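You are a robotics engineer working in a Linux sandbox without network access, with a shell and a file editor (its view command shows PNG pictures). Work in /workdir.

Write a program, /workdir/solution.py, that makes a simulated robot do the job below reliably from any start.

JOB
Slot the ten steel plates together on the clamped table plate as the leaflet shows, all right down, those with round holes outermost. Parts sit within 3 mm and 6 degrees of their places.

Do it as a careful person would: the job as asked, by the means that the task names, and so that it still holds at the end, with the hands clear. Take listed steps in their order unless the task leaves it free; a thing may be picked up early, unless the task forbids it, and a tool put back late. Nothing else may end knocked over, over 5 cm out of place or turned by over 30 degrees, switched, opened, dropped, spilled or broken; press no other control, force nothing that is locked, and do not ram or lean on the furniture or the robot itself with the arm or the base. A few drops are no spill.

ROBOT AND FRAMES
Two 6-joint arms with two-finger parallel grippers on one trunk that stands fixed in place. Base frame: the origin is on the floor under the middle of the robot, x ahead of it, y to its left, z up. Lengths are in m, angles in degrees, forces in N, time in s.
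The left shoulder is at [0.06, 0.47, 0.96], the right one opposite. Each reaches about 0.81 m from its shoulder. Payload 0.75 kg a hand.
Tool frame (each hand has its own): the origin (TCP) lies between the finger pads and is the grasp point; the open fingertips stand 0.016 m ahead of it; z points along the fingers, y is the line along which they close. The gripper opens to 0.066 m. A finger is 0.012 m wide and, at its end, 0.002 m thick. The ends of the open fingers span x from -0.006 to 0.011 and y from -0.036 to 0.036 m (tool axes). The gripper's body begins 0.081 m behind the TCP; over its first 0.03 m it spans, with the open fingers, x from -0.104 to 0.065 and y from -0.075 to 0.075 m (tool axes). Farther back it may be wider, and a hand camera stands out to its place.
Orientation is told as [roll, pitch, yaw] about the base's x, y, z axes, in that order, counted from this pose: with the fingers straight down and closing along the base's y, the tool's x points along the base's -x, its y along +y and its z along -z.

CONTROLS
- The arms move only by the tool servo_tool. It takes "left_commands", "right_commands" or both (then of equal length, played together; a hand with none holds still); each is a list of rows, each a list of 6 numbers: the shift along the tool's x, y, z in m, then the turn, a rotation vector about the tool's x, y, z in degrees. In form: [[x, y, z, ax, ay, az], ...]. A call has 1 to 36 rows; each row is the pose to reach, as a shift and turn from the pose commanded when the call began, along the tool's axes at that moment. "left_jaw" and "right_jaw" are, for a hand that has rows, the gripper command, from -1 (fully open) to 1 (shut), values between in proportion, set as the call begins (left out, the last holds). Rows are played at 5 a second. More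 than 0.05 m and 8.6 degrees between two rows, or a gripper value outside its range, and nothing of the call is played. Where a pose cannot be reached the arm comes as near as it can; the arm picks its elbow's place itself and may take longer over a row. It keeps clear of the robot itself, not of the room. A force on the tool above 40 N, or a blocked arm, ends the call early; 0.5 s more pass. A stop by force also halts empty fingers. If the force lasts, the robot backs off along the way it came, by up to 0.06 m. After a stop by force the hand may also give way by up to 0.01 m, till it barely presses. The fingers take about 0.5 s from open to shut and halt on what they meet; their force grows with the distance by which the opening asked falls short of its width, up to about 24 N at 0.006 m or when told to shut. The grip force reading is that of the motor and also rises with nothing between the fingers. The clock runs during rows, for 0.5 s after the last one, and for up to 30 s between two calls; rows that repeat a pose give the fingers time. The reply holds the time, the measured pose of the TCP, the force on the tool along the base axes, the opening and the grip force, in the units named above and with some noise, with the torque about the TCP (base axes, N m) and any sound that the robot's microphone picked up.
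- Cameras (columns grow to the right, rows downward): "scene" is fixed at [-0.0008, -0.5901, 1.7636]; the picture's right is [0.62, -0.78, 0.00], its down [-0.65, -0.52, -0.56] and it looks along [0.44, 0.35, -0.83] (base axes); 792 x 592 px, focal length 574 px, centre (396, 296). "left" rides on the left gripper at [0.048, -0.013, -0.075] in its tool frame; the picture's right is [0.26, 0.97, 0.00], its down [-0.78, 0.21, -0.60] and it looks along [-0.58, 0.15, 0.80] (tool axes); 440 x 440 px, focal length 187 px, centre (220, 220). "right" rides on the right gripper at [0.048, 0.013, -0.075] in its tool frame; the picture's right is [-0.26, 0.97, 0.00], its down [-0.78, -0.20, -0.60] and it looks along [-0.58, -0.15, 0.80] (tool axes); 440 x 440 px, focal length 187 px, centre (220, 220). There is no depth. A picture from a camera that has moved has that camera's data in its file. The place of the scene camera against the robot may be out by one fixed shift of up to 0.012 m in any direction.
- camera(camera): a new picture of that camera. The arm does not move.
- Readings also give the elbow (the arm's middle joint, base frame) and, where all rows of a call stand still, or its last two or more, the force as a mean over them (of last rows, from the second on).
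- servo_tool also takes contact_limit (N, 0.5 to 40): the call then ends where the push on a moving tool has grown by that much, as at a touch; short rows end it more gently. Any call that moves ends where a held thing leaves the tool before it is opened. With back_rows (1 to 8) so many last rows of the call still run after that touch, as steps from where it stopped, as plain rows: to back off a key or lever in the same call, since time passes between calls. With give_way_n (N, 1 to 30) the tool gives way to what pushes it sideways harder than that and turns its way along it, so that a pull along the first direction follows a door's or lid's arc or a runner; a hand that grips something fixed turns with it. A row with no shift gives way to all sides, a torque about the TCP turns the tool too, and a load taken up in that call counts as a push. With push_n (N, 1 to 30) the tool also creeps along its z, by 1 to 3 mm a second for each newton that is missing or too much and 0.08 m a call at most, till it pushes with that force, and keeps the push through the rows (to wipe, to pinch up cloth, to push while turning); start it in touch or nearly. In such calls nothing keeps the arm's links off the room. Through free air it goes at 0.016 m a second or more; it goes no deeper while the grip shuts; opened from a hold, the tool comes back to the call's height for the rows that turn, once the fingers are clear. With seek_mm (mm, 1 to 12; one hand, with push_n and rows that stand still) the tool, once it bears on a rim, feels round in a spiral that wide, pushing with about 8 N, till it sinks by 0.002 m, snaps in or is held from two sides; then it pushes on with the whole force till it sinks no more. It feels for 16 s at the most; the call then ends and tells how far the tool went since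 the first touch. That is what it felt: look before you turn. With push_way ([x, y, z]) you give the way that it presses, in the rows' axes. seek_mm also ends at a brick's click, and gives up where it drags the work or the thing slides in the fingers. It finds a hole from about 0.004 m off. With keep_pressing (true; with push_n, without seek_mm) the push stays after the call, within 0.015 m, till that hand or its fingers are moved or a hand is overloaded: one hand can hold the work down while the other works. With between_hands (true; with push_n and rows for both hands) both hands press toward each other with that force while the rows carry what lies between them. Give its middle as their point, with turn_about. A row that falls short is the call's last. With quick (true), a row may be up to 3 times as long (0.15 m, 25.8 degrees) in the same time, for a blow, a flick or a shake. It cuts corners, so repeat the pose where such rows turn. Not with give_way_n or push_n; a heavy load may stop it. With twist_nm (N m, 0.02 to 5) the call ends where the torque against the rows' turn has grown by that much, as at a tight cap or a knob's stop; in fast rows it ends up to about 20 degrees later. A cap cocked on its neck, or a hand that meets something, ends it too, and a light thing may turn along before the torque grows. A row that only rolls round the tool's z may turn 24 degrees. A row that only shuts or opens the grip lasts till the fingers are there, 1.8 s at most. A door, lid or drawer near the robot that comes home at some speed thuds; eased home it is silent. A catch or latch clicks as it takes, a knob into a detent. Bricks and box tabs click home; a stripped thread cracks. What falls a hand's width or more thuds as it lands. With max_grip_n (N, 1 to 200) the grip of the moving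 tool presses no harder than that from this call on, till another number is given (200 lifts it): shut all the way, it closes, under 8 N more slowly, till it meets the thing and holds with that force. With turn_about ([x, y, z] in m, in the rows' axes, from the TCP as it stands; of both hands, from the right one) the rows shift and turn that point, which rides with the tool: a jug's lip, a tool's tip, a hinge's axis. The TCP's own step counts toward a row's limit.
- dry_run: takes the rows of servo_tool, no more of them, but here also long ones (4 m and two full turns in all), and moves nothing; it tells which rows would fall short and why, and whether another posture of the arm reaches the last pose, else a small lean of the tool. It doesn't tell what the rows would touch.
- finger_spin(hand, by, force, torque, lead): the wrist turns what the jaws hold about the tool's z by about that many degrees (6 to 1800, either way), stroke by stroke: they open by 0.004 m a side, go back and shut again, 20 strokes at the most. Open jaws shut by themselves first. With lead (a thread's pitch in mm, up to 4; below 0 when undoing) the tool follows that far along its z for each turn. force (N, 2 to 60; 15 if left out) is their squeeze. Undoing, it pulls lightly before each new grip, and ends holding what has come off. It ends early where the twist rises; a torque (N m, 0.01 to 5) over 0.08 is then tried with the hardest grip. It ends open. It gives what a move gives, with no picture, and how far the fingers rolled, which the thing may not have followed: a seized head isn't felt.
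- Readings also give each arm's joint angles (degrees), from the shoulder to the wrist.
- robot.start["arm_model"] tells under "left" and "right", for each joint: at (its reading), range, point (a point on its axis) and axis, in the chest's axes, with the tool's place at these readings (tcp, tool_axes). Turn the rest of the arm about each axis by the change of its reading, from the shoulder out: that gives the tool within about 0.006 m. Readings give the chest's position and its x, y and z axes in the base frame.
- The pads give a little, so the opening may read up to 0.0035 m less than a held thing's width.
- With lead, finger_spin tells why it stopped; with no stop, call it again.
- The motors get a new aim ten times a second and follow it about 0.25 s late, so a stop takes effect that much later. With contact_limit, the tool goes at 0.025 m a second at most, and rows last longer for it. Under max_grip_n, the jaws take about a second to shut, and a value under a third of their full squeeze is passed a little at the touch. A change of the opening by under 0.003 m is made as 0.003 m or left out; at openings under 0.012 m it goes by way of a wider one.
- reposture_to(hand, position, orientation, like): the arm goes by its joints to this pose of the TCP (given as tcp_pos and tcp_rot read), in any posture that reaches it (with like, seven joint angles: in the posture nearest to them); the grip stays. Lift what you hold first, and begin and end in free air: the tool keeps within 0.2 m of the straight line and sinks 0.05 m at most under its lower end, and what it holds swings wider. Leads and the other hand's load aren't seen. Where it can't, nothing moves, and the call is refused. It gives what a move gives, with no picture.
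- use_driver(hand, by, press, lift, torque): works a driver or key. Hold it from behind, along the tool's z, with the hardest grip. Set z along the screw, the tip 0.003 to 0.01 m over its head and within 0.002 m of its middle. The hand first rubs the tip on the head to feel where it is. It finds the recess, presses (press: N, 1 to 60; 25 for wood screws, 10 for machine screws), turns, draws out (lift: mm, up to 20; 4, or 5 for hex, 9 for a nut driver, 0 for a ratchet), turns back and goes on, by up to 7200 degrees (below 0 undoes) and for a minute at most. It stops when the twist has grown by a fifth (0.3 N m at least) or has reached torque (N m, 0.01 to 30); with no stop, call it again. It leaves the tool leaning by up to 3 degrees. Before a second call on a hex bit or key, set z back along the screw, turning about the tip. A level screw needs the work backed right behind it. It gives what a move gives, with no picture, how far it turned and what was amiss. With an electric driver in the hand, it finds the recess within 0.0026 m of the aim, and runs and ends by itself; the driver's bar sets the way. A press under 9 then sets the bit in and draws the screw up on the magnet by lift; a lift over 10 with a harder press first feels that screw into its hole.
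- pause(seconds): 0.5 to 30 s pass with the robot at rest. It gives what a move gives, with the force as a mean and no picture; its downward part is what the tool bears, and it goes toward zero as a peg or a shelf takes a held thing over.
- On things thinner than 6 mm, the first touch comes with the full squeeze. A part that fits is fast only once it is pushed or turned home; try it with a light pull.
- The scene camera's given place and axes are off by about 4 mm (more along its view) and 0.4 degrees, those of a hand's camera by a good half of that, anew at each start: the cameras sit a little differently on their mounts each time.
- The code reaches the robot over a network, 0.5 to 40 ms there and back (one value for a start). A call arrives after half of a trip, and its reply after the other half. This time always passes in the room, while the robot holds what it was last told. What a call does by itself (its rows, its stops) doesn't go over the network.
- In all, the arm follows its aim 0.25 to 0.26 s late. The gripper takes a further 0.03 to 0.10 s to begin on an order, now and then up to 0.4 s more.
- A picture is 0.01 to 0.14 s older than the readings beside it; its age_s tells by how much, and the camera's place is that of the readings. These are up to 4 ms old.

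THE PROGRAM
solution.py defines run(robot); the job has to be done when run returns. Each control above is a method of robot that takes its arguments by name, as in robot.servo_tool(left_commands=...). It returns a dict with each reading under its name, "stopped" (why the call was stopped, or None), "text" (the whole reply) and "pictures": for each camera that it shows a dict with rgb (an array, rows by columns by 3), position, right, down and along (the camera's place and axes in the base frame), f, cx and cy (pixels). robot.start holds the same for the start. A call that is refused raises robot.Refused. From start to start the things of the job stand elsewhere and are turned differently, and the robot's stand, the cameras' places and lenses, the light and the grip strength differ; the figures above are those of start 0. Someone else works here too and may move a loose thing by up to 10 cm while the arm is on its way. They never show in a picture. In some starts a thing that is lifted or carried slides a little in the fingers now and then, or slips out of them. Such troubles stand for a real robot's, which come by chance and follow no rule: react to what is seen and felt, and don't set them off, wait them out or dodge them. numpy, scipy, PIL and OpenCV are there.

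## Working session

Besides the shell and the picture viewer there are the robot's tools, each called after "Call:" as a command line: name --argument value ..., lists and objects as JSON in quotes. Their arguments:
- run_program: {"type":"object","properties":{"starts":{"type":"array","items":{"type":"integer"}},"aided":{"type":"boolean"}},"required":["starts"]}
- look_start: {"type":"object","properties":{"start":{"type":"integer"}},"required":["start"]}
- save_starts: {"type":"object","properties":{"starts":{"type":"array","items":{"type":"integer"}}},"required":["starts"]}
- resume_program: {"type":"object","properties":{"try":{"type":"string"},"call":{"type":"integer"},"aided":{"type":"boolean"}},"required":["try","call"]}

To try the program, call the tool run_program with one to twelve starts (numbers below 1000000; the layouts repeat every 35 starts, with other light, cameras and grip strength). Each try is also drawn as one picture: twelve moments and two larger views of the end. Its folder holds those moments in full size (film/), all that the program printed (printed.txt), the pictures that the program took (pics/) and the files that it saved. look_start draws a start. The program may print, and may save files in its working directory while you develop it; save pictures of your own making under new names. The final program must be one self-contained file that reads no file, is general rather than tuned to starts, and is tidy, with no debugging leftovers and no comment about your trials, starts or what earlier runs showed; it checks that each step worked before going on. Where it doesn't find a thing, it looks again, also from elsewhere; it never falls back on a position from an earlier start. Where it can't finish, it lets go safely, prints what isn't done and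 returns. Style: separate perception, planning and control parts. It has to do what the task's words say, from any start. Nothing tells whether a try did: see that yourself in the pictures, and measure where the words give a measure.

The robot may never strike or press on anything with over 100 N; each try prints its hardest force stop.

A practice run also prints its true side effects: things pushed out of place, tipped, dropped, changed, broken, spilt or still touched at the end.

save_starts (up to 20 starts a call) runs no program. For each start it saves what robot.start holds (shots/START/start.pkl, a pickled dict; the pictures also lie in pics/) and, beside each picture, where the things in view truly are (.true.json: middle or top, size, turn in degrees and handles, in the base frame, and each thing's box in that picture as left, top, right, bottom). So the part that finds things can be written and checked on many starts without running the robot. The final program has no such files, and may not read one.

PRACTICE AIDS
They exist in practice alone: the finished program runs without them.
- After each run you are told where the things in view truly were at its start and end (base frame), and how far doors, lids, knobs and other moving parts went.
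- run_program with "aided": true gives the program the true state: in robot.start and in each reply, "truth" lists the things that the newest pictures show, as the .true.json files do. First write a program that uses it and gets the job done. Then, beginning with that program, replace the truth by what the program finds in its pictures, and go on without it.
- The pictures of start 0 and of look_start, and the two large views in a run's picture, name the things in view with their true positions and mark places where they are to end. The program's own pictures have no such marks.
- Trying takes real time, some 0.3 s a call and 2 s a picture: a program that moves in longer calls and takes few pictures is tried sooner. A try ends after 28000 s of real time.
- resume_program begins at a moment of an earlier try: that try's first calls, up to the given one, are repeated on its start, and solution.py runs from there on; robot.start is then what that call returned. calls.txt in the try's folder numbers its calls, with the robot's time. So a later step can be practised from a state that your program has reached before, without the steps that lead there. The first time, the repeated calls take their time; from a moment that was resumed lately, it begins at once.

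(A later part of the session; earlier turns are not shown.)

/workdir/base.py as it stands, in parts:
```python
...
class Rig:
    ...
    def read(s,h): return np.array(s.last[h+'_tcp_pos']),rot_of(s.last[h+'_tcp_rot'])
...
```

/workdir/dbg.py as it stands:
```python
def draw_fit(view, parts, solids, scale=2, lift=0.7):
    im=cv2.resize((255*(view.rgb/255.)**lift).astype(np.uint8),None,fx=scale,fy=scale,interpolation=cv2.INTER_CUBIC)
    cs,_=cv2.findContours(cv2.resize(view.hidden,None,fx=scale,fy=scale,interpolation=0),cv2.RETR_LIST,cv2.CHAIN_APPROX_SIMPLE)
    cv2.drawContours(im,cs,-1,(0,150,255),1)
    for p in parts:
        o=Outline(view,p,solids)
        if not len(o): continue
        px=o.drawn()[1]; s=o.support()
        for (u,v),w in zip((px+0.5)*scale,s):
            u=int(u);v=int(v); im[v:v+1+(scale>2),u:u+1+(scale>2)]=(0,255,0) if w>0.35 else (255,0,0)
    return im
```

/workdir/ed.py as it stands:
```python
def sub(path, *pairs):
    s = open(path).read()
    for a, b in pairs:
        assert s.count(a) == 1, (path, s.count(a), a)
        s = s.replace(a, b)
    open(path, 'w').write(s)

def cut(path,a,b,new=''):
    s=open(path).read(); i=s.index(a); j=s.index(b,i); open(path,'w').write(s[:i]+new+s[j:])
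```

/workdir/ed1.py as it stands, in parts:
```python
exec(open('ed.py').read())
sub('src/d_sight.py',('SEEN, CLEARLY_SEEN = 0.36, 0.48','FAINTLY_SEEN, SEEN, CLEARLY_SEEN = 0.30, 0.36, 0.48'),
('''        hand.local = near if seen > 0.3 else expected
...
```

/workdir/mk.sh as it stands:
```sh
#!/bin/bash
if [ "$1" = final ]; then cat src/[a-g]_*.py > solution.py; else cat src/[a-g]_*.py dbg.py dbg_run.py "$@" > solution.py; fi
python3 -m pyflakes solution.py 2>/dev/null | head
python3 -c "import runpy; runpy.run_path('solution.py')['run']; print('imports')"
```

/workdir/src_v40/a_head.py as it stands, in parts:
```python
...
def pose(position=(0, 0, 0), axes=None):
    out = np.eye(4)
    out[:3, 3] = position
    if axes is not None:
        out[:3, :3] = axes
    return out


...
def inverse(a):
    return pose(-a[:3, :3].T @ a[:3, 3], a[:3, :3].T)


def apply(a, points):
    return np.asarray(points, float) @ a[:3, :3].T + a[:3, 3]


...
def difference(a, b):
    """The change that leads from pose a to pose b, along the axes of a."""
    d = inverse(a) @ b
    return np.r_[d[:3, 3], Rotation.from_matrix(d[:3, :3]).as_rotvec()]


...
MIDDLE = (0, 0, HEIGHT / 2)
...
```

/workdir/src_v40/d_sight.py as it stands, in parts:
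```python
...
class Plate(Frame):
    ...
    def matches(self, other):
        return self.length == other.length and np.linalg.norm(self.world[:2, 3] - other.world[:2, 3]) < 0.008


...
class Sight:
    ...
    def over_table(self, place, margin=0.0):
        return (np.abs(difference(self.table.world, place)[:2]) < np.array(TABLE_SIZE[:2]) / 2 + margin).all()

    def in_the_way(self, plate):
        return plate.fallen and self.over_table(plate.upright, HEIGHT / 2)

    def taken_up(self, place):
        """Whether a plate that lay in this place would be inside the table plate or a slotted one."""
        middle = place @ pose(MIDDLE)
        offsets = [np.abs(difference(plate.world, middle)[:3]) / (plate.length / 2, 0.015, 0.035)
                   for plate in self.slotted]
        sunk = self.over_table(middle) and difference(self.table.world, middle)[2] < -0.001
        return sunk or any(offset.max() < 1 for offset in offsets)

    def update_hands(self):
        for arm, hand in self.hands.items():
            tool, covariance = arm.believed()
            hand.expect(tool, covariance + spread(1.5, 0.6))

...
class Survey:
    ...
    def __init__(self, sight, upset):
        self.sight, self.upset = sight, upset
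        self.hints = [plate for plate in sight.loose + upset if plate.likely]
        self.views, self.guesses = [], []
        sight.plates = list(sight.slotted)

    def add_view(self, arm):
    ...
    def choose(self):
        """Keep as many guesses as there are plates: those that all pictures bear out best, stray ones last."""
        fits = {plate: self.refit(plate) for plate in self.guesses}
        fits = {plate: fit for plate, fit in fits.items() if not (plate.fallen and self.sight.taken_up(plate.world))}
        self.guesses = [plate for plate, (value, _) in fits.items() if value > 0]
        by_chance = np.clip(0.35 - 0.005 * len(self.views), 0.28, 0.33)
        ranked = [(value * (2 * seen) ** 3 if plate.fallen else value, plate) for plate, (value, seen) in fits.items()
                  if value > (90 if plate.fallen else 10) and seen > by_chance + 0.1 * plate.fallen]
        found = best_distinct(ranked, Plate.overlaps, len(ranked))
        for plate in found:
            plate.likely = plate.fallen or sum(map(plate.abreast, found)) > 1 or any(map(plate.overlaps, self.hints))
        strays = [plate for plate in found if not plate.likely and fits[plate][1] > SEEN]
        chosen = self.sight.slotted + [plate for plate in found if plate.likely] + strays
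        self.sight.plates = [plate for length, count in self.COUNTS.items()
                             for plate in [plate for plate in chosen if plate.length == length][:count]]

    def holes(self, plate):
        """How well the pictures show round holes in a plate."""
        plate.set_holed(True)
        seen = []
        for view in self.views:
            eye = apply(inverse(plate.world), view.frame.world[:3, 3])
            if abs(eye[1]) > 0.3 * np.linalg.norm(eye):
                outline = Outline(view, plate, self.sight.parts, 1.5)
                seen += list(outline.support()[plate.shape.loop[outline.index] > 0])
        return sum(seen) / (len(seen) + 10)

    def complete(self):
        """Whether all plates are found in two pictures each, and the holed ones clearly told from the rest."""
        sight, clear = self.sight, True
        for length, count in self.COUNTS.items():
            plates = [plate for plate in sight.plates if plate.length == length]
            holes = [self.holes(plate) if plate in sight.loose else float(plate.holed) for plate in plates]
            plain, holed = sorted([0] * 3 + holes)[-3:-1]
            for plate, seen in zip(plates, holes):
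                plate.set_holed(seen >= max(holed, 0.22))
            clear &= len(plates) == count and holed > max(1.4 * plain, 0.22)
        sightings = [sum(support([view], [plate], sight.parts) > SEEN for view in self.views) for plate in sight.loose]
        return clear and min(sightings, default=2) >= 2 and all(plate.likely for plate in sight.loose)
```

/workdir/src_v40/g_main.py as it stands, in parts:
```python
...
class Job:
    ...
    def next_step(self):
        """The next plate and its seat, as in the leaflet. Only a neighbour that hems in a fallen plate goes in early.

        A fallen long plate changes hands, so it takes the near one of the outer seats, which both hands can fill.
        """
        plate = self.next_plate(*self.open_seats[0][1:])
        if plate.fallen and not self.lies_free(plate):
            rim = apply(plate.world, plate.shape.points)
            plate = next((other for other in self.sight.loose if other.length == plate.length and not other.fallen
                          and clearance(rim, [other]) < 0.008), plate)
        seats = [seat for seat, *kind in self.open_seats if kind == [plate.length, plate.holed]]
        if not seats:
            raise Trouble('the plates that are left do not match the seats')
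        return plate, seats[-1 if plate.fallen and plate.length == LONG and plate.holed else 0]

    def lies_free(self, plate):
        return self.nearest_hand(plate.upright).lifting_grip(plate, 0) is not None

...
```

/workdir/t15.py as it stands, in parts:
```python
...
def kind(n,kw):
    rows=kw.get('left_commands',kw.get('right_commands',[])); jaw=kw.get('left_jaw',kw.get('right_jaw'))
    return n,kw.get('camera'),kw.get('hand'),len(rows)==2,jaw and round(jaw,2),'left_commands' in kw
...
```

```bash
cd /workdir; python3 - <<'E'
exec(open('ed.py').read())
cut('src/d_sight.py','    def taken_up(self, place):','    def update_hands(self):','''    def taken_up(self, plate):
        """Whether a plate that lay like this one would be inside the table plate or a slotted one."""
        middle = plate.world @ pose(MIDDLE)
        spine = apply(middle, [(share * plate.length, 0, 0) for share in np.linspace(-0.3, 0.3, 9)])
        inside = [np.abs(apply(inverse(other.world), spine)) < (other.length / 2, 0.015, 0.035)
                  for other in self.slotted]
        sunk = self.over_table(middle) and difference(self.table.world, middle)[2] < -0.001
        return sunk or any(points.all(axis=1).any() for points in inside)

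''')
sub('src/d_sight.py',
("self.sight.taken_up(plate.world))}","self.sight.taken_up(plate))}"),
("""        self.views, self.guesses = [], []
        sight.plates = list(sight.slotted)
""","""        self.known = [plate for plate in sight.plates if plate.likely and not plate.fallen]
        self.views, self.guesses = [], []
        sight.plates = list(sight.slotted)
"""),
('''        """How well the pictures show round holes in a plate."""
''','''        """How well the pictures show round holes in a plate. One that still stands where it stood keeps its kind."""
        known = next((other for other in self.known if other.matches(plate)), None)
        if known:
            return float(known.holed)
'''),
("holes = [self.holes(plate) if plate in sight.loose else float(plate.holed) for plate in plates]","holes = [self.holes(plate) for plate in plates]"))
sub('src/g_main.py',("if plate.fallen and not self.lies_free(plate):","if plate.fallen and not (self.lies_free(plate) or self.sight.in_the_way(plate)):"))
E
cat dbg_run.py | head -150
```

```text
import pickle,time
np.set_printoptions(suppress=True,linewidth=200,precision=2)
LOG=open('log.txt','w')
def say(*a):
    import builtins; builtins.print(*a,file=LOG,flush=True)
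def print(*a):
    import builtins; say('PRINT',*a); builtins.print(*a)
def fmt(d): return np.round(d*np.r_[[1000]*3,[1/DEG]*3],1)
def wdiff(a,b): return np.r_[b[:3,3]-a[:3,3],Rotation.from_matrix(b[:3,:3]@a[:3,:3].T).as_rotvec()]
COUNT=[0]; SEAT=[]; DATA=[]; REC=[]
_look=Sight.look
def look(s,arms,plate=None,*a,**kw):
    t0=time.time(); r=_look(s,arms,plate,*a,**kw); n=COUNT[0]; COUNT[0]+=1
    txt='#%d c%d '%(n,len(REC[0].calls))+('DROPPED VIEW ' if len(s.views)<len(arms) else '')
    for v in s.views:
        h=v.frame.parent; a=[a for a in arms if s.hands[a] is h][0]
        txt+=' %s surprise %s sup %.2f'%(a.hand[0],fmt(wdiff(h.expected,h.local)),support([v],[p for p in s.parts if p is not plate],s.parts))
        cv2.imwrite('f%03d_%s.jpg'%(n,a.hand),draw_fit(v,s.parts,s.parts)[...,::-1],[1,92])
    if plate and s.views:
        txt+='\n      plate moved %s sup %s'%(fmt(difference(plate.expected,plate.local)),np.array([support([v],[plate],s.parts) for v in s.views]))
        if SEAT: txt+=' off %s'%fmt(difference(SEAT[0],plate.world))+(' tabs %s'%(tab_edges(plate.world,SEAT[0])[:,1:]*1000).round(1).tolist() if plate.length==LONG else '')
        try:
            W=pose((0.58,0.005,0.754))@inverse(s.table.world)@plate.world; c=apply(W,(0,0,0.022 if plate.length==LONG else 0.025))
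            t=min([t for t in TRUTH if 'centre' in t and ('long' if plate.length==LONG else 'short') in t['name']],key=lambda t:np.linalg.norm(c-t['centre']))
            txt+=' ERR %s yaw %.1f tilt %.1f/%s'%(((c-t['centre'])*1000).round(1),(np.arctan2(W[1,0],W[0,0])/DEG-t['yaw']+90)%180-90,np.arccos(W[2,2])/DEG,t['tilt'])
        except Exception: pass
    say(txt); return r
Sight.look=look
_move=Arm.move
def move(a,*T,**kw):
    _move(a,*T,**kw); say('   go',a.hand[0],fmt(wdiff(T[-1],a.tool)),'q',np.degrees(a.angles).round(0),'F',a.reply[a.hand+'_wrist_force'],'w',a.width)
Arm.move=move
_track=Arm.track
def track(a,path,loads,braced,**kw):
    q0=a.angles; way=_track(a,path,loads,braced,**kw); q=a.angles
    DATA.append(dict(hand=a.hand,q0=q0,q=q,goal=path[-1],cmd=a.kinematics.solve(a.command,q)[0],way=way,loads=loads,path=path,braced=braced,bias=a.lag_bias.copy(),F=a.reply[a.hand+'_wrist_force']))
    return way
Arm.track=track
def traced(cls,name):
    f=getattr(cls,name)
    def g(*a,**k):
        if name in('place_long','place_short'): SEAT[:]=[a[2]]; say('=== plate',a[1].world[:3,3],'to',a[2][:3,3],'call',len(REC[0].calls))
        else: say('>',name,'c%d'%len(REC[0].calls))
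        if name in('park','slot_in'): SEAT[:]=[a[1]]
        return f(*a,**k)
    setattr(cls,name,g)
for n in 'reach_for close_on carry let_go withdraw set_down drag_in shift_grip slide_home creep stand_up slot_in park pass_level align push_down put_back retreat haul pick_up turn_over offer take_over lay_back'.split(): traced(Hand,n)
for n in 'place_long place_short straighten find_plates check take_stock'.split(): traced(Job,n)
_complete=Survey.complete
def complete(v):
    r=_complete(v); say('SURVEY',r,'table',fmt(difference(pose((0.58,0.005,0.754)),v.sight.table.world)))
    for p in v.sight.loose:
        h=p.holed; W=pose((0.58,0.005,0.754))@inverse(v.sight.table.world)@p.world
        say('   ',p.length,h,'' if p.likely else 'STRAY',(W[:3,3]*1000).round(1),'yaw %.1f holes %.2f'%(np.arctan2(W[1,0],W[0,0])/DEG,v.holes(p)),np.array([support([w],[p],v.sight.parts) for w in v.views])); p.set_holed(h)
    return r
Survey.complete=complete
_examine=Sight.examine
def examine(s,p):
    _examine(s,p); d=difference(p.seat,p.local)
    if np.abs(d).max()>1e-6: say('   FAULT',p.seat[:3,3],fmt(d))
Sight.examine=examine
_nudge=Arm.nudge
def nudge(a,T):
    _nudge(a,T); say('     nudge',fmt(wdiff(T,a.tool)),'F',a.reply[a.hand+'_wrist_force'])
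Arm.nudge=nudge
TRUTH=[]
class Recorder:
    def __init__(s,robot): s.robot=robot; s.start=robot.start; s.Refused=robot.Refused; s.calls=[]
    def __getattr__(s,name):
        f=getattr(s.robot,name)
        def g(**kw):
            r=f(**kw); keep={k:v for k,v in r.items() if k not in('pictures','text','truth')}
            if name=='camera': keep['pictures']={k:dict(p,rgb=cv2.imencode('.png',np.ascontiguousarray(p['rgb']))[1]) for k,p in r['pictures'].items()}
            s.calls.append((name,kw,keep))
            if r.get('truth'): TRUTH[:]=r['truth'] if isinstance(r['truth'],list) else r['truth'].get('things',[])
            if r.get('stopped'): say('   STOPPED call',len(s.calls),r['text'][:400])
            return r
        return g
_run=run
def run(robot):
    robot=Recorder(robot); REC.append(robot); t0=time.time()
    try: _run(robot)
    except Exception as e:
        import traceback; say(traceback.format_exc()); print(repr(e))
    say('real time %.0f'%(time.time()-t0))
    pickle.dump(GL,open('glances.pkl','wb'))
    for k in range(0,len(robot.calls),200): pickle.dump((robot.start,robot.calls[k:k+200]),open('replay%d.pkl'%(k//200),'wb'))
    pickle.dump(DATA,open('data.pkl','wb'))
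_glance=Sight.glance
def glance(s,arm,plate,*a):
    b=plate.local; _glance(s,arm,plate,*a); n=COUNT[0]; COUNT[0]+=1; pad=pose(apply(inverse(b),PAD))
    say('#%d c%d GLANCE %s sup %.2f'%(n,len(REC[0].calls),fmt(difference(b@pad,plate.local@pad)),support(s.views,[plate],s.parts)))
    cv2.imwrite('f%03d_%s.jpg'%(n,arm.hand),draw_fit(s.views[0],[plate],s.parts)[...,::-1],[1,92])
    GL.append(dict(call=len(REC[0].calls),hand=arm.hand,before=b,after=plate.local,length=plate.length,holed=plate.holed,camera=s.cameras[arm].local,n=len(a),picture=REC[0].calls[-1][2]['pictures'][arm.hand],width=arm.width))
Sight.glance=glance; GL=[]
```

```bash
cd /workdir; python3 - <<'E'
exec(open('ed.py').read())
sub('src/d_sight.py',
("""        self.known = [plate for plate in sight.plates if plate.likely and not plate.fallen]
""",""),
('''        """How well the pictures show round holes in a plate. One that still stands where it stood keeps its kind."""
        known = next((other for other in self.known if other.matches(plate)), None)
        if known:
            return float(known.holed)
''','''        """How well the pictures show round holes in a plate. It counts as well if they were seen there before."""
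'''),
("        return sum(seen) / (len(seen) + 10)\n","        return sum(seen) / (len(seen) + 10) + 0.12 * any(hint.holed and hint.matches(plate) for hint in self.hints)\n"),
("holes = [self.holes(plate) for plate in plates]","holes = [self.holes(plate) if plate in sight.loose else float(plate.holed) for plate in plates]"))
E
diff -r src_v40 src; cat t39.py; cat t40.py; ls sv
```

```text
diff -r src_v40/d_sight.py src/d_sight.py
168,172c168,173
<     def taken_up(self, place):
<         """Whether a plate that lay in this place would be inside the table plate or a slotted one."""
<         middle = place @ pose(MIDDLE)
<         offsets = [np.abs(difference(plate.world, middle)[:3]) / (plate.length / 2, 0.015, 0.035)
<                    for plate in self.slotted]
---
>     def taken_up(self, plate):
>         """Whether a plate that lay like this one would be inside the table plate or a slotted one."""
>         middle = plate.world @ pose(MIDDLE)
>         spine = apply(middle, [(share * plate.length, 0, 0) for share in np.linspace(-0.3, 0.3, 9)])
>         inside = [np.abs(apply(inverse(other.world), spine)) < (other.length / 2, 0.015, 0.035)
>                   for other in self.slotted]
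174c175
<         return sunk or any(offset.max() < 1 for offset in offsets)
---
>         return sunk or any(points.all(axis=1).any() for points in inside)
378c379
<         fits = {plate: fit for plate, fit in fits.items() if not (plate.fallen and self.sight.taken_up(plate.world))}
---
>         fits = {plate: fit for plate, fit in fits.items() if not (plate.fallen and self.sight.taken_up(plate))}
392c393
<         """How well the pictures show round holes in a plate."""
---
>         """How well the pictures show round holes in a plate. It counts as well if they were seen there before."""
400c401
<         return sum(seen) / (len(seen) + 10)
---
>         return sum(seen) / (len(seen) + 10) + 0.12 * any(hint.holed and hint.matches(plate) for hint in self.hints)
diff -r src_v40/g_main.py src/g_main.py
88c88
<         if plate.fallen and not self.lies_free(plate):
---
>         if plate.fallen and not (self.lies_free(plate) or self.sight.in_the_way(plate)):
# replay a run's replies through the built solution and save the survey at each add_fallen
import sys,os,pickle,numpy as np,cv2
from t33 import load
d=os.path.abspath(sys.argv[1]); name=os.path.basename(d); code=open(sys.argv[2]).read()
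os.makedirs('/tmp/rp/'+name,exist_ok=True); os.chdir('/tmp/rp/'+name)
exec(code)
class End(BaseException): pass
class Rep:
    class Refused(Exception): pass
    def __init__(s): s.start,s.calls=load(d); s.k=0
    def __getattr__(s,n):
        def g(**kw):
            if s.k>=len(s.calls) or s.calls[s.k][0]!=n: raise End('diverged at %d'%s.k)
            r=dict(s.calls[s.k][2],text=''); s.k+=1
            if n=='camera': r['pictures']={k:dict(p,rgb=cv2.imdecode(p['rgb'],1)) for k,p in r['pictures'].items()}
            return r
        return g
R=Rep(); _af=Survey.add_fallen
def af(v):
    s=v.sight
    fr=lambda f:(f.local,f.expected,f.covariance)
    pl=lambda p:dict(world=p.world,length=p.length,holed=p.holed,likely=p.likely,seat=p.seat,fr=fr(p))
    out=dict(table=s.table.world,slotted=[pl(p) for p in s.slotted],loose=[v.guesses.index(p) for p in s.loose],guesses=[pl(p) for p in v.guesses],hints=[pl(p) for p in v.hints],upset=[pl(p) for p in v.upset],
      views=[dict(pic=dict(rgb=w.rgb,f=w.focal,cx=w.centre[0]+.5,cy=w.centre[1]+.5),hidden=w.hidden,cam=w.frame.local,hand=fr(w.frame.parent)) for w in v.views])
    pickle.dump(out,open('/workdir/sv/%s_%d.pkl'%(name,R.k),'wb')); _af(v)
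Survey.add_fallen=af
try: run(R)
except End as e: sys.stdout.write('%s %s\n'%(name,e))
import time
exec(open('off.py').read())
def survey(f):
    o=pickle.load(open(f,'rb'))
    def P(d):
        p=Plate(d['world'],d['length'],d['holed']); p.likely=d['likely']; p.seat=d['seat']; p.expected,p.covariance=d['fr'][1:]; return p
    s=Sight.__new__(Sight); s.table=Frame(o['table'],shape=TABLE_SHAPE); s.slotted=[P(d) for d in o['slotted']]
    v=Survey.__new__(Survey); v.sight=s; v.guesses=[P(d) for d in o['guesses']]; v.hints=[P(d) for d in o['hints']]; v.upset=[P(d) for d in o['upset']]
    s.plates=s.slotted+[v.guesses[k] for k in o['loose']]; v.views=[]
    for w in o['views']:
        h=Frame(w['hand'][0]); h.expected,h.covariance=w['hand'][1:]; x=View(w['pic'],Frame(w['cam'],h)); x.hidden=w['hidden']; v.views.append(x)
    return v
def show(v):
    s=v.sight
    for p in v.guesses:
        if p.fallen:
            W=pose((0.58,0.005,0.754))@inverse(s.table.world)@p.world
            print('  ','CHOSEN' if p in s.plates else '      ',(apply(W,MIDDLE)*1000).round(1),'yaw %.1f tilt %.1f'%(np.arctan2(W[1,0],W[0,0])/DEG,tilt_of(W)),'ev %.0f sup %.2f'%(evidence(v.views,p,v.solids(p)),support(v.views,[p],v.solids(p))))
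if __name__=='__main__':
  for f in sys.argv[1:]:
    v=survey(f); t=time.time(); print(f,[u.world[:3,3].round(3) for u in v.upset]); v.add_fallen(); print('time %.0f'%(time.time()-t)); show(v)
042_start19_156.pkl
042_start1_218.pkl
042_start1_71.pkl
042_start2_71.pkl
042_start5_162.pkl
043_start10_234.pkl
043_start10_248.pkl
043_start10_266.pkl
```

```bash
cd /workdir; for d in runs/046_start*; do echo "== $d"; cut -c1-170 $d/printed.txt; done; cat src/a_head.py
```

```text
== runs/046_start10
Looking again, since injected drop
Not done: 6 plates are not slotted in, and 0 are not right down.
== runs/046_start13
Looking again, since injected drop
Looking again, since a plate slid in the left hand
Looking again, since injected drop
Looking again, since the left arm was stopped: stopped in row 21 (left hand): the held thing left the tool; the commanded pose is now the measured one
Not done: 8 plates are not slotted in, and 0 are not right down.
== runs/046_start16
Looking again, since injected drop
Looking again, since a fallen plate is hemmed in or out of reach
Looking again, since a fallen plate is hemmed in or out of reach
Looking again, since a fallen plate is hemmed in or out of reach
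Looking again, since a fallen plate is hemmed in or out of reach
Giving up, since a fallen plate is hemmed in or out of reach
Not done: 6 plates are not slotted in, and 0 are not right down.
== runs/046_start22
Looking again, since injected drop
Looking again, since a long plate got away from the fingers
Looking again, since the left hand did not get hold of the plate
Looking again, since the left arm was stopped: stopped in row 1 (left hand): the force on the tool passed its limit at 54 N (the readings are from after the stop); the co
Looking again, since the left hand did not get hold of the plate
Giving up, since a fallen plate is hemmed in or out of reach
Not done: 8 plates are not slotted in, and 0 are not right down.
== runs/046_start25
Looking again, since a plate slid in the left hand
Looking again, since injected drop
Looking again, since the left arm was stopped: stopped in row 4 (left hand): the force on the tool passed its limit at 40 N (the readings are from after the stop); the co
Looking again, since injected drop
Looking again, since a fallen plate is hemmed in or out of reach
Looking again, since a fallen plate is hemmed in or out of reach
Looking again, since a fallen plate is hemmed in or out of reach
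Looking again, since a fallen plate is hemmed in or out of reach
Giving up, since a fallen plate is hemmed in or out of reach
Not done: 7 plates are not slotted in, and 0 are not right down.
== runs/046_start27
Looking again, since injected drop
Looking again, since the plate is not where it was
Looking again, since a fallen plate is hemmed in or out of reach
Looking again, since a fallen plate is hemmed in or out of reach
Looking again, since a fallen plate is hemmed in or out of reach
Looking again, since a fallen plate is hemmed in or out of reach
Giving up, since a fallen plate is hemmed in or out of reach
Not done: 9 plates are not slotted in, and 0 are not right down.
== runs/046_start3
Looking again, since injected drop
Looking again, since a fallen plate is hemmed in or out of reach
Looking again, since a fallen plate is hemmed in or out of reach
Looking again, since a fallen plate is hemmed in or out of reach
Looking again, since a fallen plate is hemmed in or out of reach
Looking again, since a fallen plate is hemmed in or out of reach
Giving up, since a fallen plate is hemmed in or out of reach
Not done: 9 plates are not slotted in, and 0 are not right down.
== runs/046_start7
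Looking again, since injected drop
Looking again, since a fallen plate is hemmed in or out of reach
Looking again, since a fallen plate is hemmed in or out of reach
Looking again, since a fallen plate is hemmed in or out of reach
Looking again, since a fallen plate is hemmed in or out of reach
Looking again, since a fallen plate is hemmed in or out of reach
Giving up, since a fallen plate is hemmed in or out of reach
Not done: 9 plates are not slotted in, and 0 are not right down.
"""Slot ten steel plates together on the clamped table plate."""
import re
from contextlib import suppress
from itertools import product

import cv2
import numpy as np
from scipy.spatial import ConvexHull, cKDTree
from scipy.spatial.transform import Rotation

# ======================================================================================
# Geometry: poses are 4 x 4 matrices, small changes are (shift in m, turn in rad)
# ======================================================================================
DEG = np.pi / 180


def pose(position=(0, 0, 0), axes=None):
    out = np.eye(4)
    out[:3, 3] = position
    if axes is not None:
        out[:3, :3] = axes
    return out


def shift(x=0.0, y=0.0, z=0.0):
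    return pose((x, y, z))


def turn(axis, degrees):
    return pose(axes=Rotation.from_euler(axis, degrees, degrees=True).as_matrix())


def inverse(a):
    return pose(-a[:3, :3].T @ a[:3, 3], a[:3, :3].T)


def apply(a, points):
    return np.asarray(points, float) @ a[:3, :3].T + a[:3, 3]


def change(d):
    return pose(d[:3], Rotation.from_rotvec(d[3:]).as_matrix())


def difference(a, b):
    """The change that leads from pose a to pose b, along the axes of a."""
    d = inverse(a) @ b
    return np.r_[d[:3, 3], Rotation.from_matrix(d[:3, :3]).as_rotvec()]


def spread(mm, degrees):
    """A covariance from standard deviations of shift and turn."""
    return np.diag(np.r_[np.ones(3) * mm * 1e-3, np.ones(3) * degrees * DEG] ** 2)


def about(point, covariance):
    """A covariance of changes about a point, told about the origin."""
    lever = np.eye(6)
    lever[:3, 3:] = np.cross(point, np.eye(3)).T
    return lever @ covariance @ lever.T


def between(a, b, share):
    return a @ change(difference(a, b) * share)


def box(x, y, z):
    return np.array([(a, b, c) for a in x for b in y for c in z], float)


# ======================================================================================
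# The parts. A plate's frame: x along it, y through it, z up from the edge that it rests on
# ======================================================================================
THICK, HEIGHT, PITCH = 0.004, 0.050, 0.050
TAB_DEPTH, TAB_WIDTH, TAB_AT = 0.006, 0.030, 0.050
SLOT_WIDTH, CHAMFER, HOLE_RADIUS = 0.0048, 0.002, 0.008
LONG, SHORT = 0.270, 0.170
TABLE_SIZE = (0.176, 0.276, 0.006)
LONG_SEATS = (np.arange(4) - 1.5) * PITCH
SHORT_SEATS = (np.arange(6) - 2.5) * PITCH
MIDDLE = (0, 0, HEIGHT / 2)
CLAMPS = [(0.097 * a, 0.100 * b) for a in (-1, 1) for b in (-1, 1)]


def tilt_of(place):
    """By how many degrees a plate in this place is tilted toward its y."""
    return np.arctan2(-place[2, 1], place[2, 2]) / DEG


def righted(place, pivot=0.0):
    """A plate's place with its tilt taken out, about a line at the pivot's height."""
    return place @ shift(z=pivot) @ turn('x', tilt_of(place)) @ shift(z=-pivot)


def circle(x, y, radius):
    angles = np.linspace(0, -2 * np.pi, 24, endpoint=False)
    return np.c_[x + radius * np.cos(angles), y + radius * np.sin(angles)]


def rectangle(x, y, width, height):
    return np.array([(-1, -1), (1, -1), (1, 1), (-1, 1)]) * (width / 2, height / 2) + (x, y)


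class Shape:
    """A flat part: loops (the material on their left) drawn out to a thickness."""
    CELL = 0.00025

    def __init__(self, loops, faces, frame):
        self.faces, self.frame = faces, frame
        self.low, self.high = loops[0].min(0), loops[0].max(0)
        self.solid = np.zeros(np.ceil((self.high - self.low) / self.CELL).astype(int)[::-1] + 1, np.uint8)
        cv2.fillPoly(self.solid, [np.round((c - self.low) / self.CELL).astype(np.int32) for c in loops], 1)
        self.solid = cv2.erode(self.solid, np.ones((3, 3), np.uint8), borderValue=0).astype(bool)
        self.weight = self.solid.sum() * self.CELL ** 2 * (faces[1] - faces[0]) * 78000
        edges = []
        for number, loop in enumerate(loops):
            runs = np.roll(loop, -1, 0) - loop
            lengths = np.linalg.norm(runs, axis=1)
            runs = runs / lengths[:, None]
            walls = np.c_[runs[:, 1], -runs[:, 0], np.zeros(len(runs))]
            for face, side in zip(faces, (-1, 1)):
                for start, run, length, wall in zip(loop, runs, lengths, walls):
                    count = int(np.ceil(length / 0.001))
                    for along in (np.arange(count) + 0.5) * length / count:
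                        edges.append(np.r_[start + run * along, face, run, 0, 0, 0, side, wall, length / count, number])
            for k, corner in enumerate(loop):
                if runs[k - 1, 0] * runs[k, 1] - runs[k - 1, 1] * runs[k, 0] > 0.5:
                    for depth in np.linspace(*faces, 5)[1:-1]:
                        edges.append(np.r_[corner, depth, 0, 0, 1, walls[k - 1], walls[k], 0.0013, number])
        edges = np.array(edges)
        axes = frame[:3, :3].T
        self.points = apply(frame, edges[:, :3])
        self.tangents, self.normals, self.walls = (edges[:, k:k + 3] @ axes for k in (3, 6, 9))
        self.lengths, self.loop = edges[:, 12], edges[:, 13].astype(int)

    def hides(self, eye, points):
        """Which points (own frame) lie behind the part as seen from the eye."""
        back = inverse(self.frame)
        eye, points = apply(back, eye), apply(back, points)
        rays = eye - points
        rays[np.abs(rays) < 1e-9] = 1e-9
        low = (np.r_[self.low, self.faces[0] + 0.0002] - points) / rays
        high = (np.r_[self.high, self.faces[1] - 0.0002] - points) / rays
        enter = np.maximum(np.minimum(low, high).max(1), 0)
        leave = np.minimum(np.maximum(low, high).min(1), 1)
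        hidden = leave > enter
        steps = enter[hidden, None] + (leave - enter)[hidden, None] * np.linspace(0.02, 0.98, 7)
        cells = (points[hidden, None, :2] + rays[hidden, None, :2] * steps[..., None] - self.low) / self.CELL
        cells = np.clip(np.round(cells).astype(int), 0, np.array(self.solid.shape[::-1]) - 1)
        hidden[hidden] = self.solid[cells[..., 1], cells[..., 0]].any(1)
        return hidden


def plate_shape(length, holed):
    def slot(x, edge, way):
        half, inward = SLOT_WIDTH / 2, edge + way * CHAMFER
        side = [(half + CHAMFER, edge), (half, inward), (half, HEIGHT / 2)]
        return [(x - way * a, b) for a, b in side] + [(x + way * a, b) for a, b in side[::-1]]

    def tab(x):
        half = TAB_WIDTH / 2
        side = [(half, 0), (half, CHAMFER - TAB_DEPTH), (half - CHAMFER, -TAB_DEPTH)]
        return [(x - a, b) for a, b in side] + [(x + a, b) for a, b in side[::-1]]

    if length == LONG:
        seats = SHORT_SEATS
        bottom = tab(-TAB_AT) + tab(TAB_AT)
        top = [p for x in seats[::-1] for p in slot(x, HEIGHT, -1)]
    else:
        seats = LONG_SEATS
        bottom, top = [p for x in seats for p in slot(x, 0, 1)], []
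    end = length / 2
    outline = np.array([(-end, 0)] + bottom + [(end, 0), (end, HEIGHT)] + top + [(-end, HEIGHT)])
    holes = [circle(x + PITCH / 2, HEIGHT / 2, HOLE_RADIUS) for x in seats[:-1]] if holed else []
    return Shape([outline] + holes, (-THICK / 2, THICK / 2), turn('x', 90))


def table_shape():
    holes = [circle(x + PITCH / 2, y + PITCH / 2, HOLE_RADIUS) for x in LONG_SEATS[:-1] for y in SHORT_SEATS[:-1]]
    slots = [rectangle(x, y, SLOT_WIDTH, TAB_WIDTH + 0.0005)[::-1] for x in LONG_SEATS for y in (-TAB_AT, TAB_AT)]
    return Shape([rectangle(0, 0, *TABLE_SIZE[:2])] + holes + slots, (-TABLE_SIZE[2], 0), np.eye(4))


PLATE_SHAPES = {(length, holed): plate_shape(length, holed) for length in (LONG, SHORT) for holed in (False, True)}
TABLE_SHAPE = table_shape()

# The gripper in its tool frame, as convex pieces. A finger: z, its span in x, its span outward.
FINGER = np.vstack([box(x, d, (z,)) for z, x, d in (
    (0.017, (-0.005, 0.006), (0.000, 0.003)), (-0.022, (-0.018, 0.019), (0.003, 0.018)),
    (-0.046, (-0.028, 0.029), (0.005, 0.026)), (-0.058, (-0.028, 0.024), (0.006, 0.026)),
    (-0.080, (-0.020, 0.018), (0.007, 0.026)))])
PAD = (0, 0, 0.005)
GRIPPER_BODY = [box((-0.022, 0.022), (-0.075, 0.075), (-0.102, -0.078)),
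                box((-0.038, 0.030), (-0.030, 0.030), (-0.200, -0.080)),
                box((-0.110, -0.030), (-0.023, 0.023), (-0.140, -0.095)),
                box((0.020, 0.066), (-0.024, 0.024), (-0.096, -0.072))]


def fingers(width):
    return [(FINGER + (0, width / 2, 0)) * (1, side, 1) for side in (-1, 1)]
```

```bash
cd /workdir; cat src/b_track.py
```

```text
# ======================================================================================
# Perception: the parts' edges are fitted to the pictures
# ======================================================================================
class Frame:
    """A pose in a parent frame (or the room), with what is known of it before a fit."""

    def __init__(self, local, parent=None, shape=None):
        self.local, self.parent, self.shape = local, parent, shape
        self.expected, self.covariance = local, None

    def expect(self, local, covariance):
        self.local, self.expected, self.covariance = local, local, covariance

    def chain(self):
        return [self] + (self.parent.chain() if self.parent else [])

    @property
    def world(self):
        return self.parent.world @ self.local if self.parent else self.local


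def camera_pose(picture):
    axes = np.array([picture['right'], picture['down'], picture['along']]).T
    return pose(picture['position'], Rotation.from_matrix(axes).as_matrix())


class View:
    """A picture, the frame of its camera and the pixels that the robot hides."""
    BINS, FULL = 12, 127

    def __init__(self, picture, frame):
        self.frame, self.rgb = frame, np.ascontiguousarray(picture['rgb'])
        self.focal, self.centre = picture['f'], np.array([picture['cx'], picture['cy']]) - 0.5
        self.size = np.array(self.rgb.shape[1::-1])
        self.slope = [cv2.Sobel(self.image(), cv2.CV_32F, 1 - k, k, ksize=3, scale=0.125) for k in (0, 1)]
        strength = np.sqrt((self.slope[0] ** 2 + self.slope[1] ** 2).sum(2))
        self.noise = max(float(np.percentile(strength, 35)), 0.003)
        self.hidden = np.zeros(self.rgb.shape[:2], np.uint8)
        self.maps = {}

    def image(self):
        return cv2.GaussianBlur(np.sqrt(self.rgb.astype(np.float32) / 255 + 0.02), (0, 0), 0.7)

    def pixels(self, local):
        return local[..., :2] / np.maximum(local[..., 2:], 1e-3) * self.focal + self.centre

    def project(self, points):
        return self.pixels(apply(inverse(self.frame.world), points))

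    def hide(self, corners, margin):
        """Leave out the pixels of a convex solid, given by its corners in the room."""
        near = 0.004
        local = apply(inverse(self.frame.world), corners)
        front, back = local[local[:, 2] > near], local[local[:, 2] <= near]
        if len(front):
            cuts = [a + (b - a) * (a[2] - near) / (a[2] - b[2]) for a in front for b in back]
            hull = cv2.convexHull(np.round(self.pixels(np.array(list(front) + cuts))).astype(np.int32))
            cv2.fillConvexPoly(self.hidden, hull, 1)
            cv2.polylines(self.hidden, [hull], True, 1, 2 * margin + 1)

    def clear(self, pixels):
        inside = ((pixels > 3) & (pixels < self.size - 4)).all(-1)
        cells = np.clip(np.round(pixels).astype(int), 0, self.size - 1)
        return inside & (self.hidden[cells[..., 1], cells[..., 0]] == 0)

    @staticmethod
    def sample(image, pixels):
        flat = pixels.reshape(len(pixels), -1, 2).astype(np.float32)
        values = cv2.remap(image, flat[..., 0], flat[..., 1], cv2.INTER_LINEAR, borderMode=cv2.BORDER_REPLICATE)
        return values.reshape(pixels.shape[:-1] + image.shape[2:])

    def saturate(self, strength):
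        return strength ** 2 / (strength ** 2 + (3 * self.noise) ** 2)

    def edge_maps(self, blur):
        """For each direction, how much an edge across it stands out near each pixel (up to FULL)."""
        if not self.maps:
            maps = []
            for angle in np.arange(self.BINS) * np.pi / self.BINS:
                c, s = np.float32(np.cos(angle)), np.float32(np.sin(angle))
                across = np.linalg.norm(self.slope[0] * c + self.slope[1] * s, axis=2)
                along = np.linalg.norm(self.slope[1] * c - self.slope[0] * s, axis=2)
                edges = self.saturate(np.maximum(across - 1.5 * along, 0)) * (self.hidden == 0)
                maps.append(np.rint(cv2.GaussianBlur(edges, (0, 0), 0.8) * self.FULL).astype(np.uint8))
            self.maps[0] = maps
        if blur not in self.maps:
            self.maps[blur] = np.zeros((self.BINS, *self.hidden.shape), np.int8)
            for edges, out in zip(self.maps[0], self.maps[blur]):
                grown = cv2.dilate(edges, np.ones((blur | 1,) * 2, np.uint8)).astype(np.float32)
                near, around = (cv2.GaussianBlur(grown, (0, 0), width) for width in (0.5 * blur, 3 + 2 * blur))
                out[1:-1, 1:-1] = np.rint(near - 0.7 * around)[1:-1, 1:-1]
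        return self.maps[blur]

    def find_edges(self, pixels, normals, reach):
        """Distance along each normal to the likeliest edge within reach, and its weight."""
        steps = np.arange(-reach - 1, reach + 1.01, 0.5)
        tangents = normals[:, ::-1] * (-1, 1)
        spots = (pixels[:, None, None] + normals[:, None, None] * steps[:, None, None]
                 + tangents[:, None, None] * np.array([-1.2, 0, 1.2])[:, None])
        gx, gy = (self.sample(g, spots).mean(2) for g in self.slope)
        nx, ny = normals[:, 0, None, None], normals[:, 1, None, None]
        across, along = np.linalg.norm(gx * nx + gy * ny, axis=2), np.linalg.norm(gy * nx - gx * ny, axis=2)
        before, middle, after = across[:, :-2], across[:, 1:-1], across[:, 2:]
        strength = np.maximum(middle - along[:, 1:-1], 0) * ((middle > before) & (middle >= after))
        best = np.argmax(np.sqrt(strength) * np.exp(-(steps[1:-1] / reach) ** 2), axis=1)
        before, middle, after, strength = (a[np.arange(len(best)), best] for a in (before, middle, after, strength))
        peak = np.clip(0.25 * (after - before) / np.maximum(2 * middle - before - after, 1e-9), -0.25, 0.25)
        return steps[1:-1][best] + peak, self.saturate(strength)


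class Outline:
    """Samples on those edges of a part that a view should show. Edges that fall on one line count once."""

    def __init__(self, view, part, solids, spacing=2.5):
        self.view, self.part = view, part
        shape, place, eye = part.shape, part.world, view.frame.world[:3, 3]
        rays = apply(inverse(place), eye) - shape.points
        keep = np.flatnonzero(np.maximum((rays * shape.normals).sum(1), (rays * shape.walls).sum(1)) > 0)
        points = apply(place, shape.points[keep])
        ahead = apply(inverse(view.frame.world), points)[:, 2] > 0.02
        keep = keep[ahead & view.clear(view.project(points))]
        ends = [view.project(apply(place, shape.points[keep] + k * shape.tangents[keep] * shape.lengths[keep, None]))
                for k in (0, 1)]
        run = np.cumsum(np.linalg.norm(ends[1] - ends[0], axis=1)) // spacing
        keep = keep[np.diff(run, prepend=0) > 0]
        for solid in solids:
            back = inverse(solid.world)
            keep = keep[~solid.shape.hides(apply(back, eye), apply(back @ place, shape.points[keep]))]
        pixels = view.project(apply(place, shape.points[keep]))
        crowd = cKDTree(pixels).query_ball_point(pixels, spacing / 2, return_length=True)
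        keep = keep[np.diff(np.cumsum(1 / crowd) // 1, prepend=0) > 0]
        self.index, self.points, self.tangents = keep, shape.points[keep], shape.tangents[keep]

    def __len__(self):
        return len(self.index)

    def drawn(self):
        """The samples in camera axes, their pixels and the edge normals there."""
        place = inverse(self.view.frame.world) @ self.part.world
        local = apply(place, self.points)
        pixels = self.view.pixels(local)
        run = self.view.pixels(local + self.tangents @ place[:3, :3].T * 1e-4) - pixels
        return local, pixels, run[:, ::-1] * (-1, 1) / np.maximum(np.linalg.norm(run, axis=1, keepdims=True), 1e-12)

    def motion(self, free):
        """How the samples' pixels move with a change of each free frame: samples x 2 x (6 per frame)."""
        local = self.drawn()[0]
        camera = self.view.frame.world
        lens = np.zeros((len(self), 2, 3))
        lens[:, 0, 0] = lens[:, 1, 1] = 1
        lens[:, :, 2] = -local[:, :2] / local[:, 2:]
        lens *= (self.view.focal / local[:, 2])[:, None, None]
        blocks = []
        for frame in free:
            sign = (frame in self.part.chain()) - (frame in self.view.frame.chain())
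            relative = inverse(frame.world) @ camera
            by_shift = sign * lens @ relative[:3, :3].T
            blocks += [by_shift, np.cross(apply(relative, local)[:, None], by_shift)]
        return np.concatenate(blocks, axis=2)

    def support(self):
        """For each sample, how well the picture shows an edge right there (0 to 1)."""
        if not len(self):
            return np.zeros(0)
        _, pixels, normals = self.drawn()
        distance, weight = self.view.find_edges(pixels, normals, 1.5)
        return weight * np.exp(-(distance / 0.9) ** 2)


class Fit:
    """Moves the free frames until the parts' edges lie on the edges in the views."""
    PIXEL_ERROR = 1.5

    def __init__(self, views, parts, free, solids):
        self.views, self.parts, self.free, self.solids = views, parts, free, solids
        self.covariance = None

    def outlines(self, spacing=2.5):
        found = [Outline(view, part, self.solids, spacing) for view in self.views for part in self.parts]
        return [outline for outline in found if len(outline)]

    def state(self):
        return [frame.local for frame in self.free]

    def restore(self, state):
        for frame, local in zip(self.free, state):
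            frame.local = local

    def move(self, step):
        for frame, d in zip(self.free, step.reshape(-1, 6)):
            frame.local = frame.local @ change(d)

    def prior(self):
        """The free frames' offsets from what was expected, and the weight of that expectation."""
        weight = np.zeros((6 * len(self.free),) * 2)
        for k, frame in enumerate(self.free):
            weight[6 * k:6 * k + 6, 6 * k:6 * k + 6] = np.linalg.inv(frame.covariance)
        return np.concatenate([difference(frame.expected, frame.local) for frame in self.free]), weight

    def refine(self, reaches=(4, 3, 2, 2, 1.5, 1.5)):
        outlines = []
        for count, reach in enumerate(reaches):
            if count % 3 == 0:
                outlines = self.outlines()
            offset, prior = self.prior()
            rows, distances, weights = [np.zeros((0, len(offset)))], [[]], [[]]
            for outline in outlines:
                _, pixels, normals = outline.drawn()
                distance, weight = outline.view.find_edges(pixels, normals, reach)
                rows.append(np.einsum('ni,nij->nj', normals, outline.motion(self.free)))
                distances.append(distance)
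                weights.append(weight / self.PIXEL_ERROR ** 2)
            rows, distances, weights = np.vstack(rows), np.concatenate(distances), np.concatenate(weights)
            step = np.zeros(len(offset))
            for _ in range(4):
                robust = weights / (1 + ((distances - rows @ step) / (0.45 * reach)) ** 2) ** 2
                normal = rows.T @ (rows * robust[:, None]) + prior
                step = np.linalg.solve(normal, rows.T @ (robust * distances) - prior @ offset)
            self.move(step)
            self.covariance = np.linalg.inv(normal)

    def score(self, sizes):
        """How well the views show the parts; no view counts for more than the given number of samples."""
        offset, prior = self.prior()
        outlines = self.outlines()
        seen = [np.concatenate([[]] + [o.support() - 0.25 for o in outlines if o.view is view]) for view in self.views]
        shown = sum(s.sum() * min(size / max(len(s), 1), 1) for s, size in zip(seen, sizes))
        return shown - 1.5 * offset @ prior @ offset

    def search(self, tries=3):
        """Look for the poses all over their expected spread, then refine the best few."""
        start, rng = self.state(), np.random.default_rng(0)
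        outlines = self.outlines()
        sizes = [sum(len(o) for o in outlines if o.view is view) + 20 for view in self.views]
        outlines = self.outlines(6.0)
        candidates = [np.zeros(6 * len(self.free))]
        if outlines:
            candidates += self.coarse_steps(outlines, rng, tries)
        results = []
        for step in candidates:
            self.restore(start)
            self.move(step)
            self.refine((3, 2, 2, 1.5))
            results.append((self.score(sizes), len(results), self.state()))
        self.restore(max(results)[2])
        self.refine((2, 1.5, 1.5))

    def coarse_steps(self, outlines, rng, count):
        offset, prior = self.prior()
        root = np.linalg.cholesky(np.linalg.inv(prior))
        drawn = []
        for outline in outlines:
            _, pixels, normals = outline.drawn()
            bins = np.round(np.arctan2(normals[:, 1], normals[:, 0]) * View.BINS / np.pi).astype(int) % View.BINS
            drawn.append((outline.view, pixels.astype(np.float32), bins, outline.motion(self.free)))
        moves = np.vstack([motion.reshape(-1, len(offset)) for *_, motion in drawn])
        seen = moves.T @ moves * 2 / len(moves)

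        def scores(steps, blur):
            total = -0.25 * np.einsum('ki,ij,kj->k', steps + offset, prior, steps + offset)
            for view, pixels, bins, motion in drawn:
                moved = (steps @ motion.reshape(-1, len(offset)).T).astype(np.float32).reshape(len(steps), -1, 2)
                cells = np.clip(moved + pixels + 0.5, 0, view.size - 1).astype(np.int32)
                total += view.edge_maps(blur)[bins, cells[..., 1], cells[..., 0]].sum(1) / View.FULL
            return total

        def distinct(steps, values, apart, limit):
            steps, chosen = steps[np.argsort(-values)], []
            while len(steps) and len(chosen) < limit:
                chosen.append(steps[0])
                gaps = steps - steps[0]
                steps = steps[np.einsum('ki,ij,kj->k', gaps, seen, gaps) > apart ** 2]
            return np.array(chosen)

        steps = rng.standard_normal((2500, len(offset))) @ root.T * 1.2 - offset
        for blur, keep in ((8, 60), (6, 50), (4, 40), (4, 30), (2, 20), (2, 12)):
            best = distinct(steps, scores(steps, blur), 0.5 * blur, keep)
            scatter = np.linalg.cholesky(np.linalg.inv(prior + seen * 6 / blur ** 2))
            steps = np.repeat(best, 900 // keep, axis=0)
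            steps = np.vstack([best, steps + rng.standard_normal(steps.shape) @ scatter.T * 0.8])
        return list(distinct(steps, scores(steps, 2), 2.0, count))
```

```bash
cd /workdir; cp -r src src_v41; ./mk.sh final; awk 'length>120' solution.py | wc -l; wc -l solution.py; grep -n "open(\|pickle\|imwrite\|truth" solution.py; df -h . | tail -1
```

```text
imports
0
2292 solution.py
/dev/vda        252G   18G   64G  22% /
```

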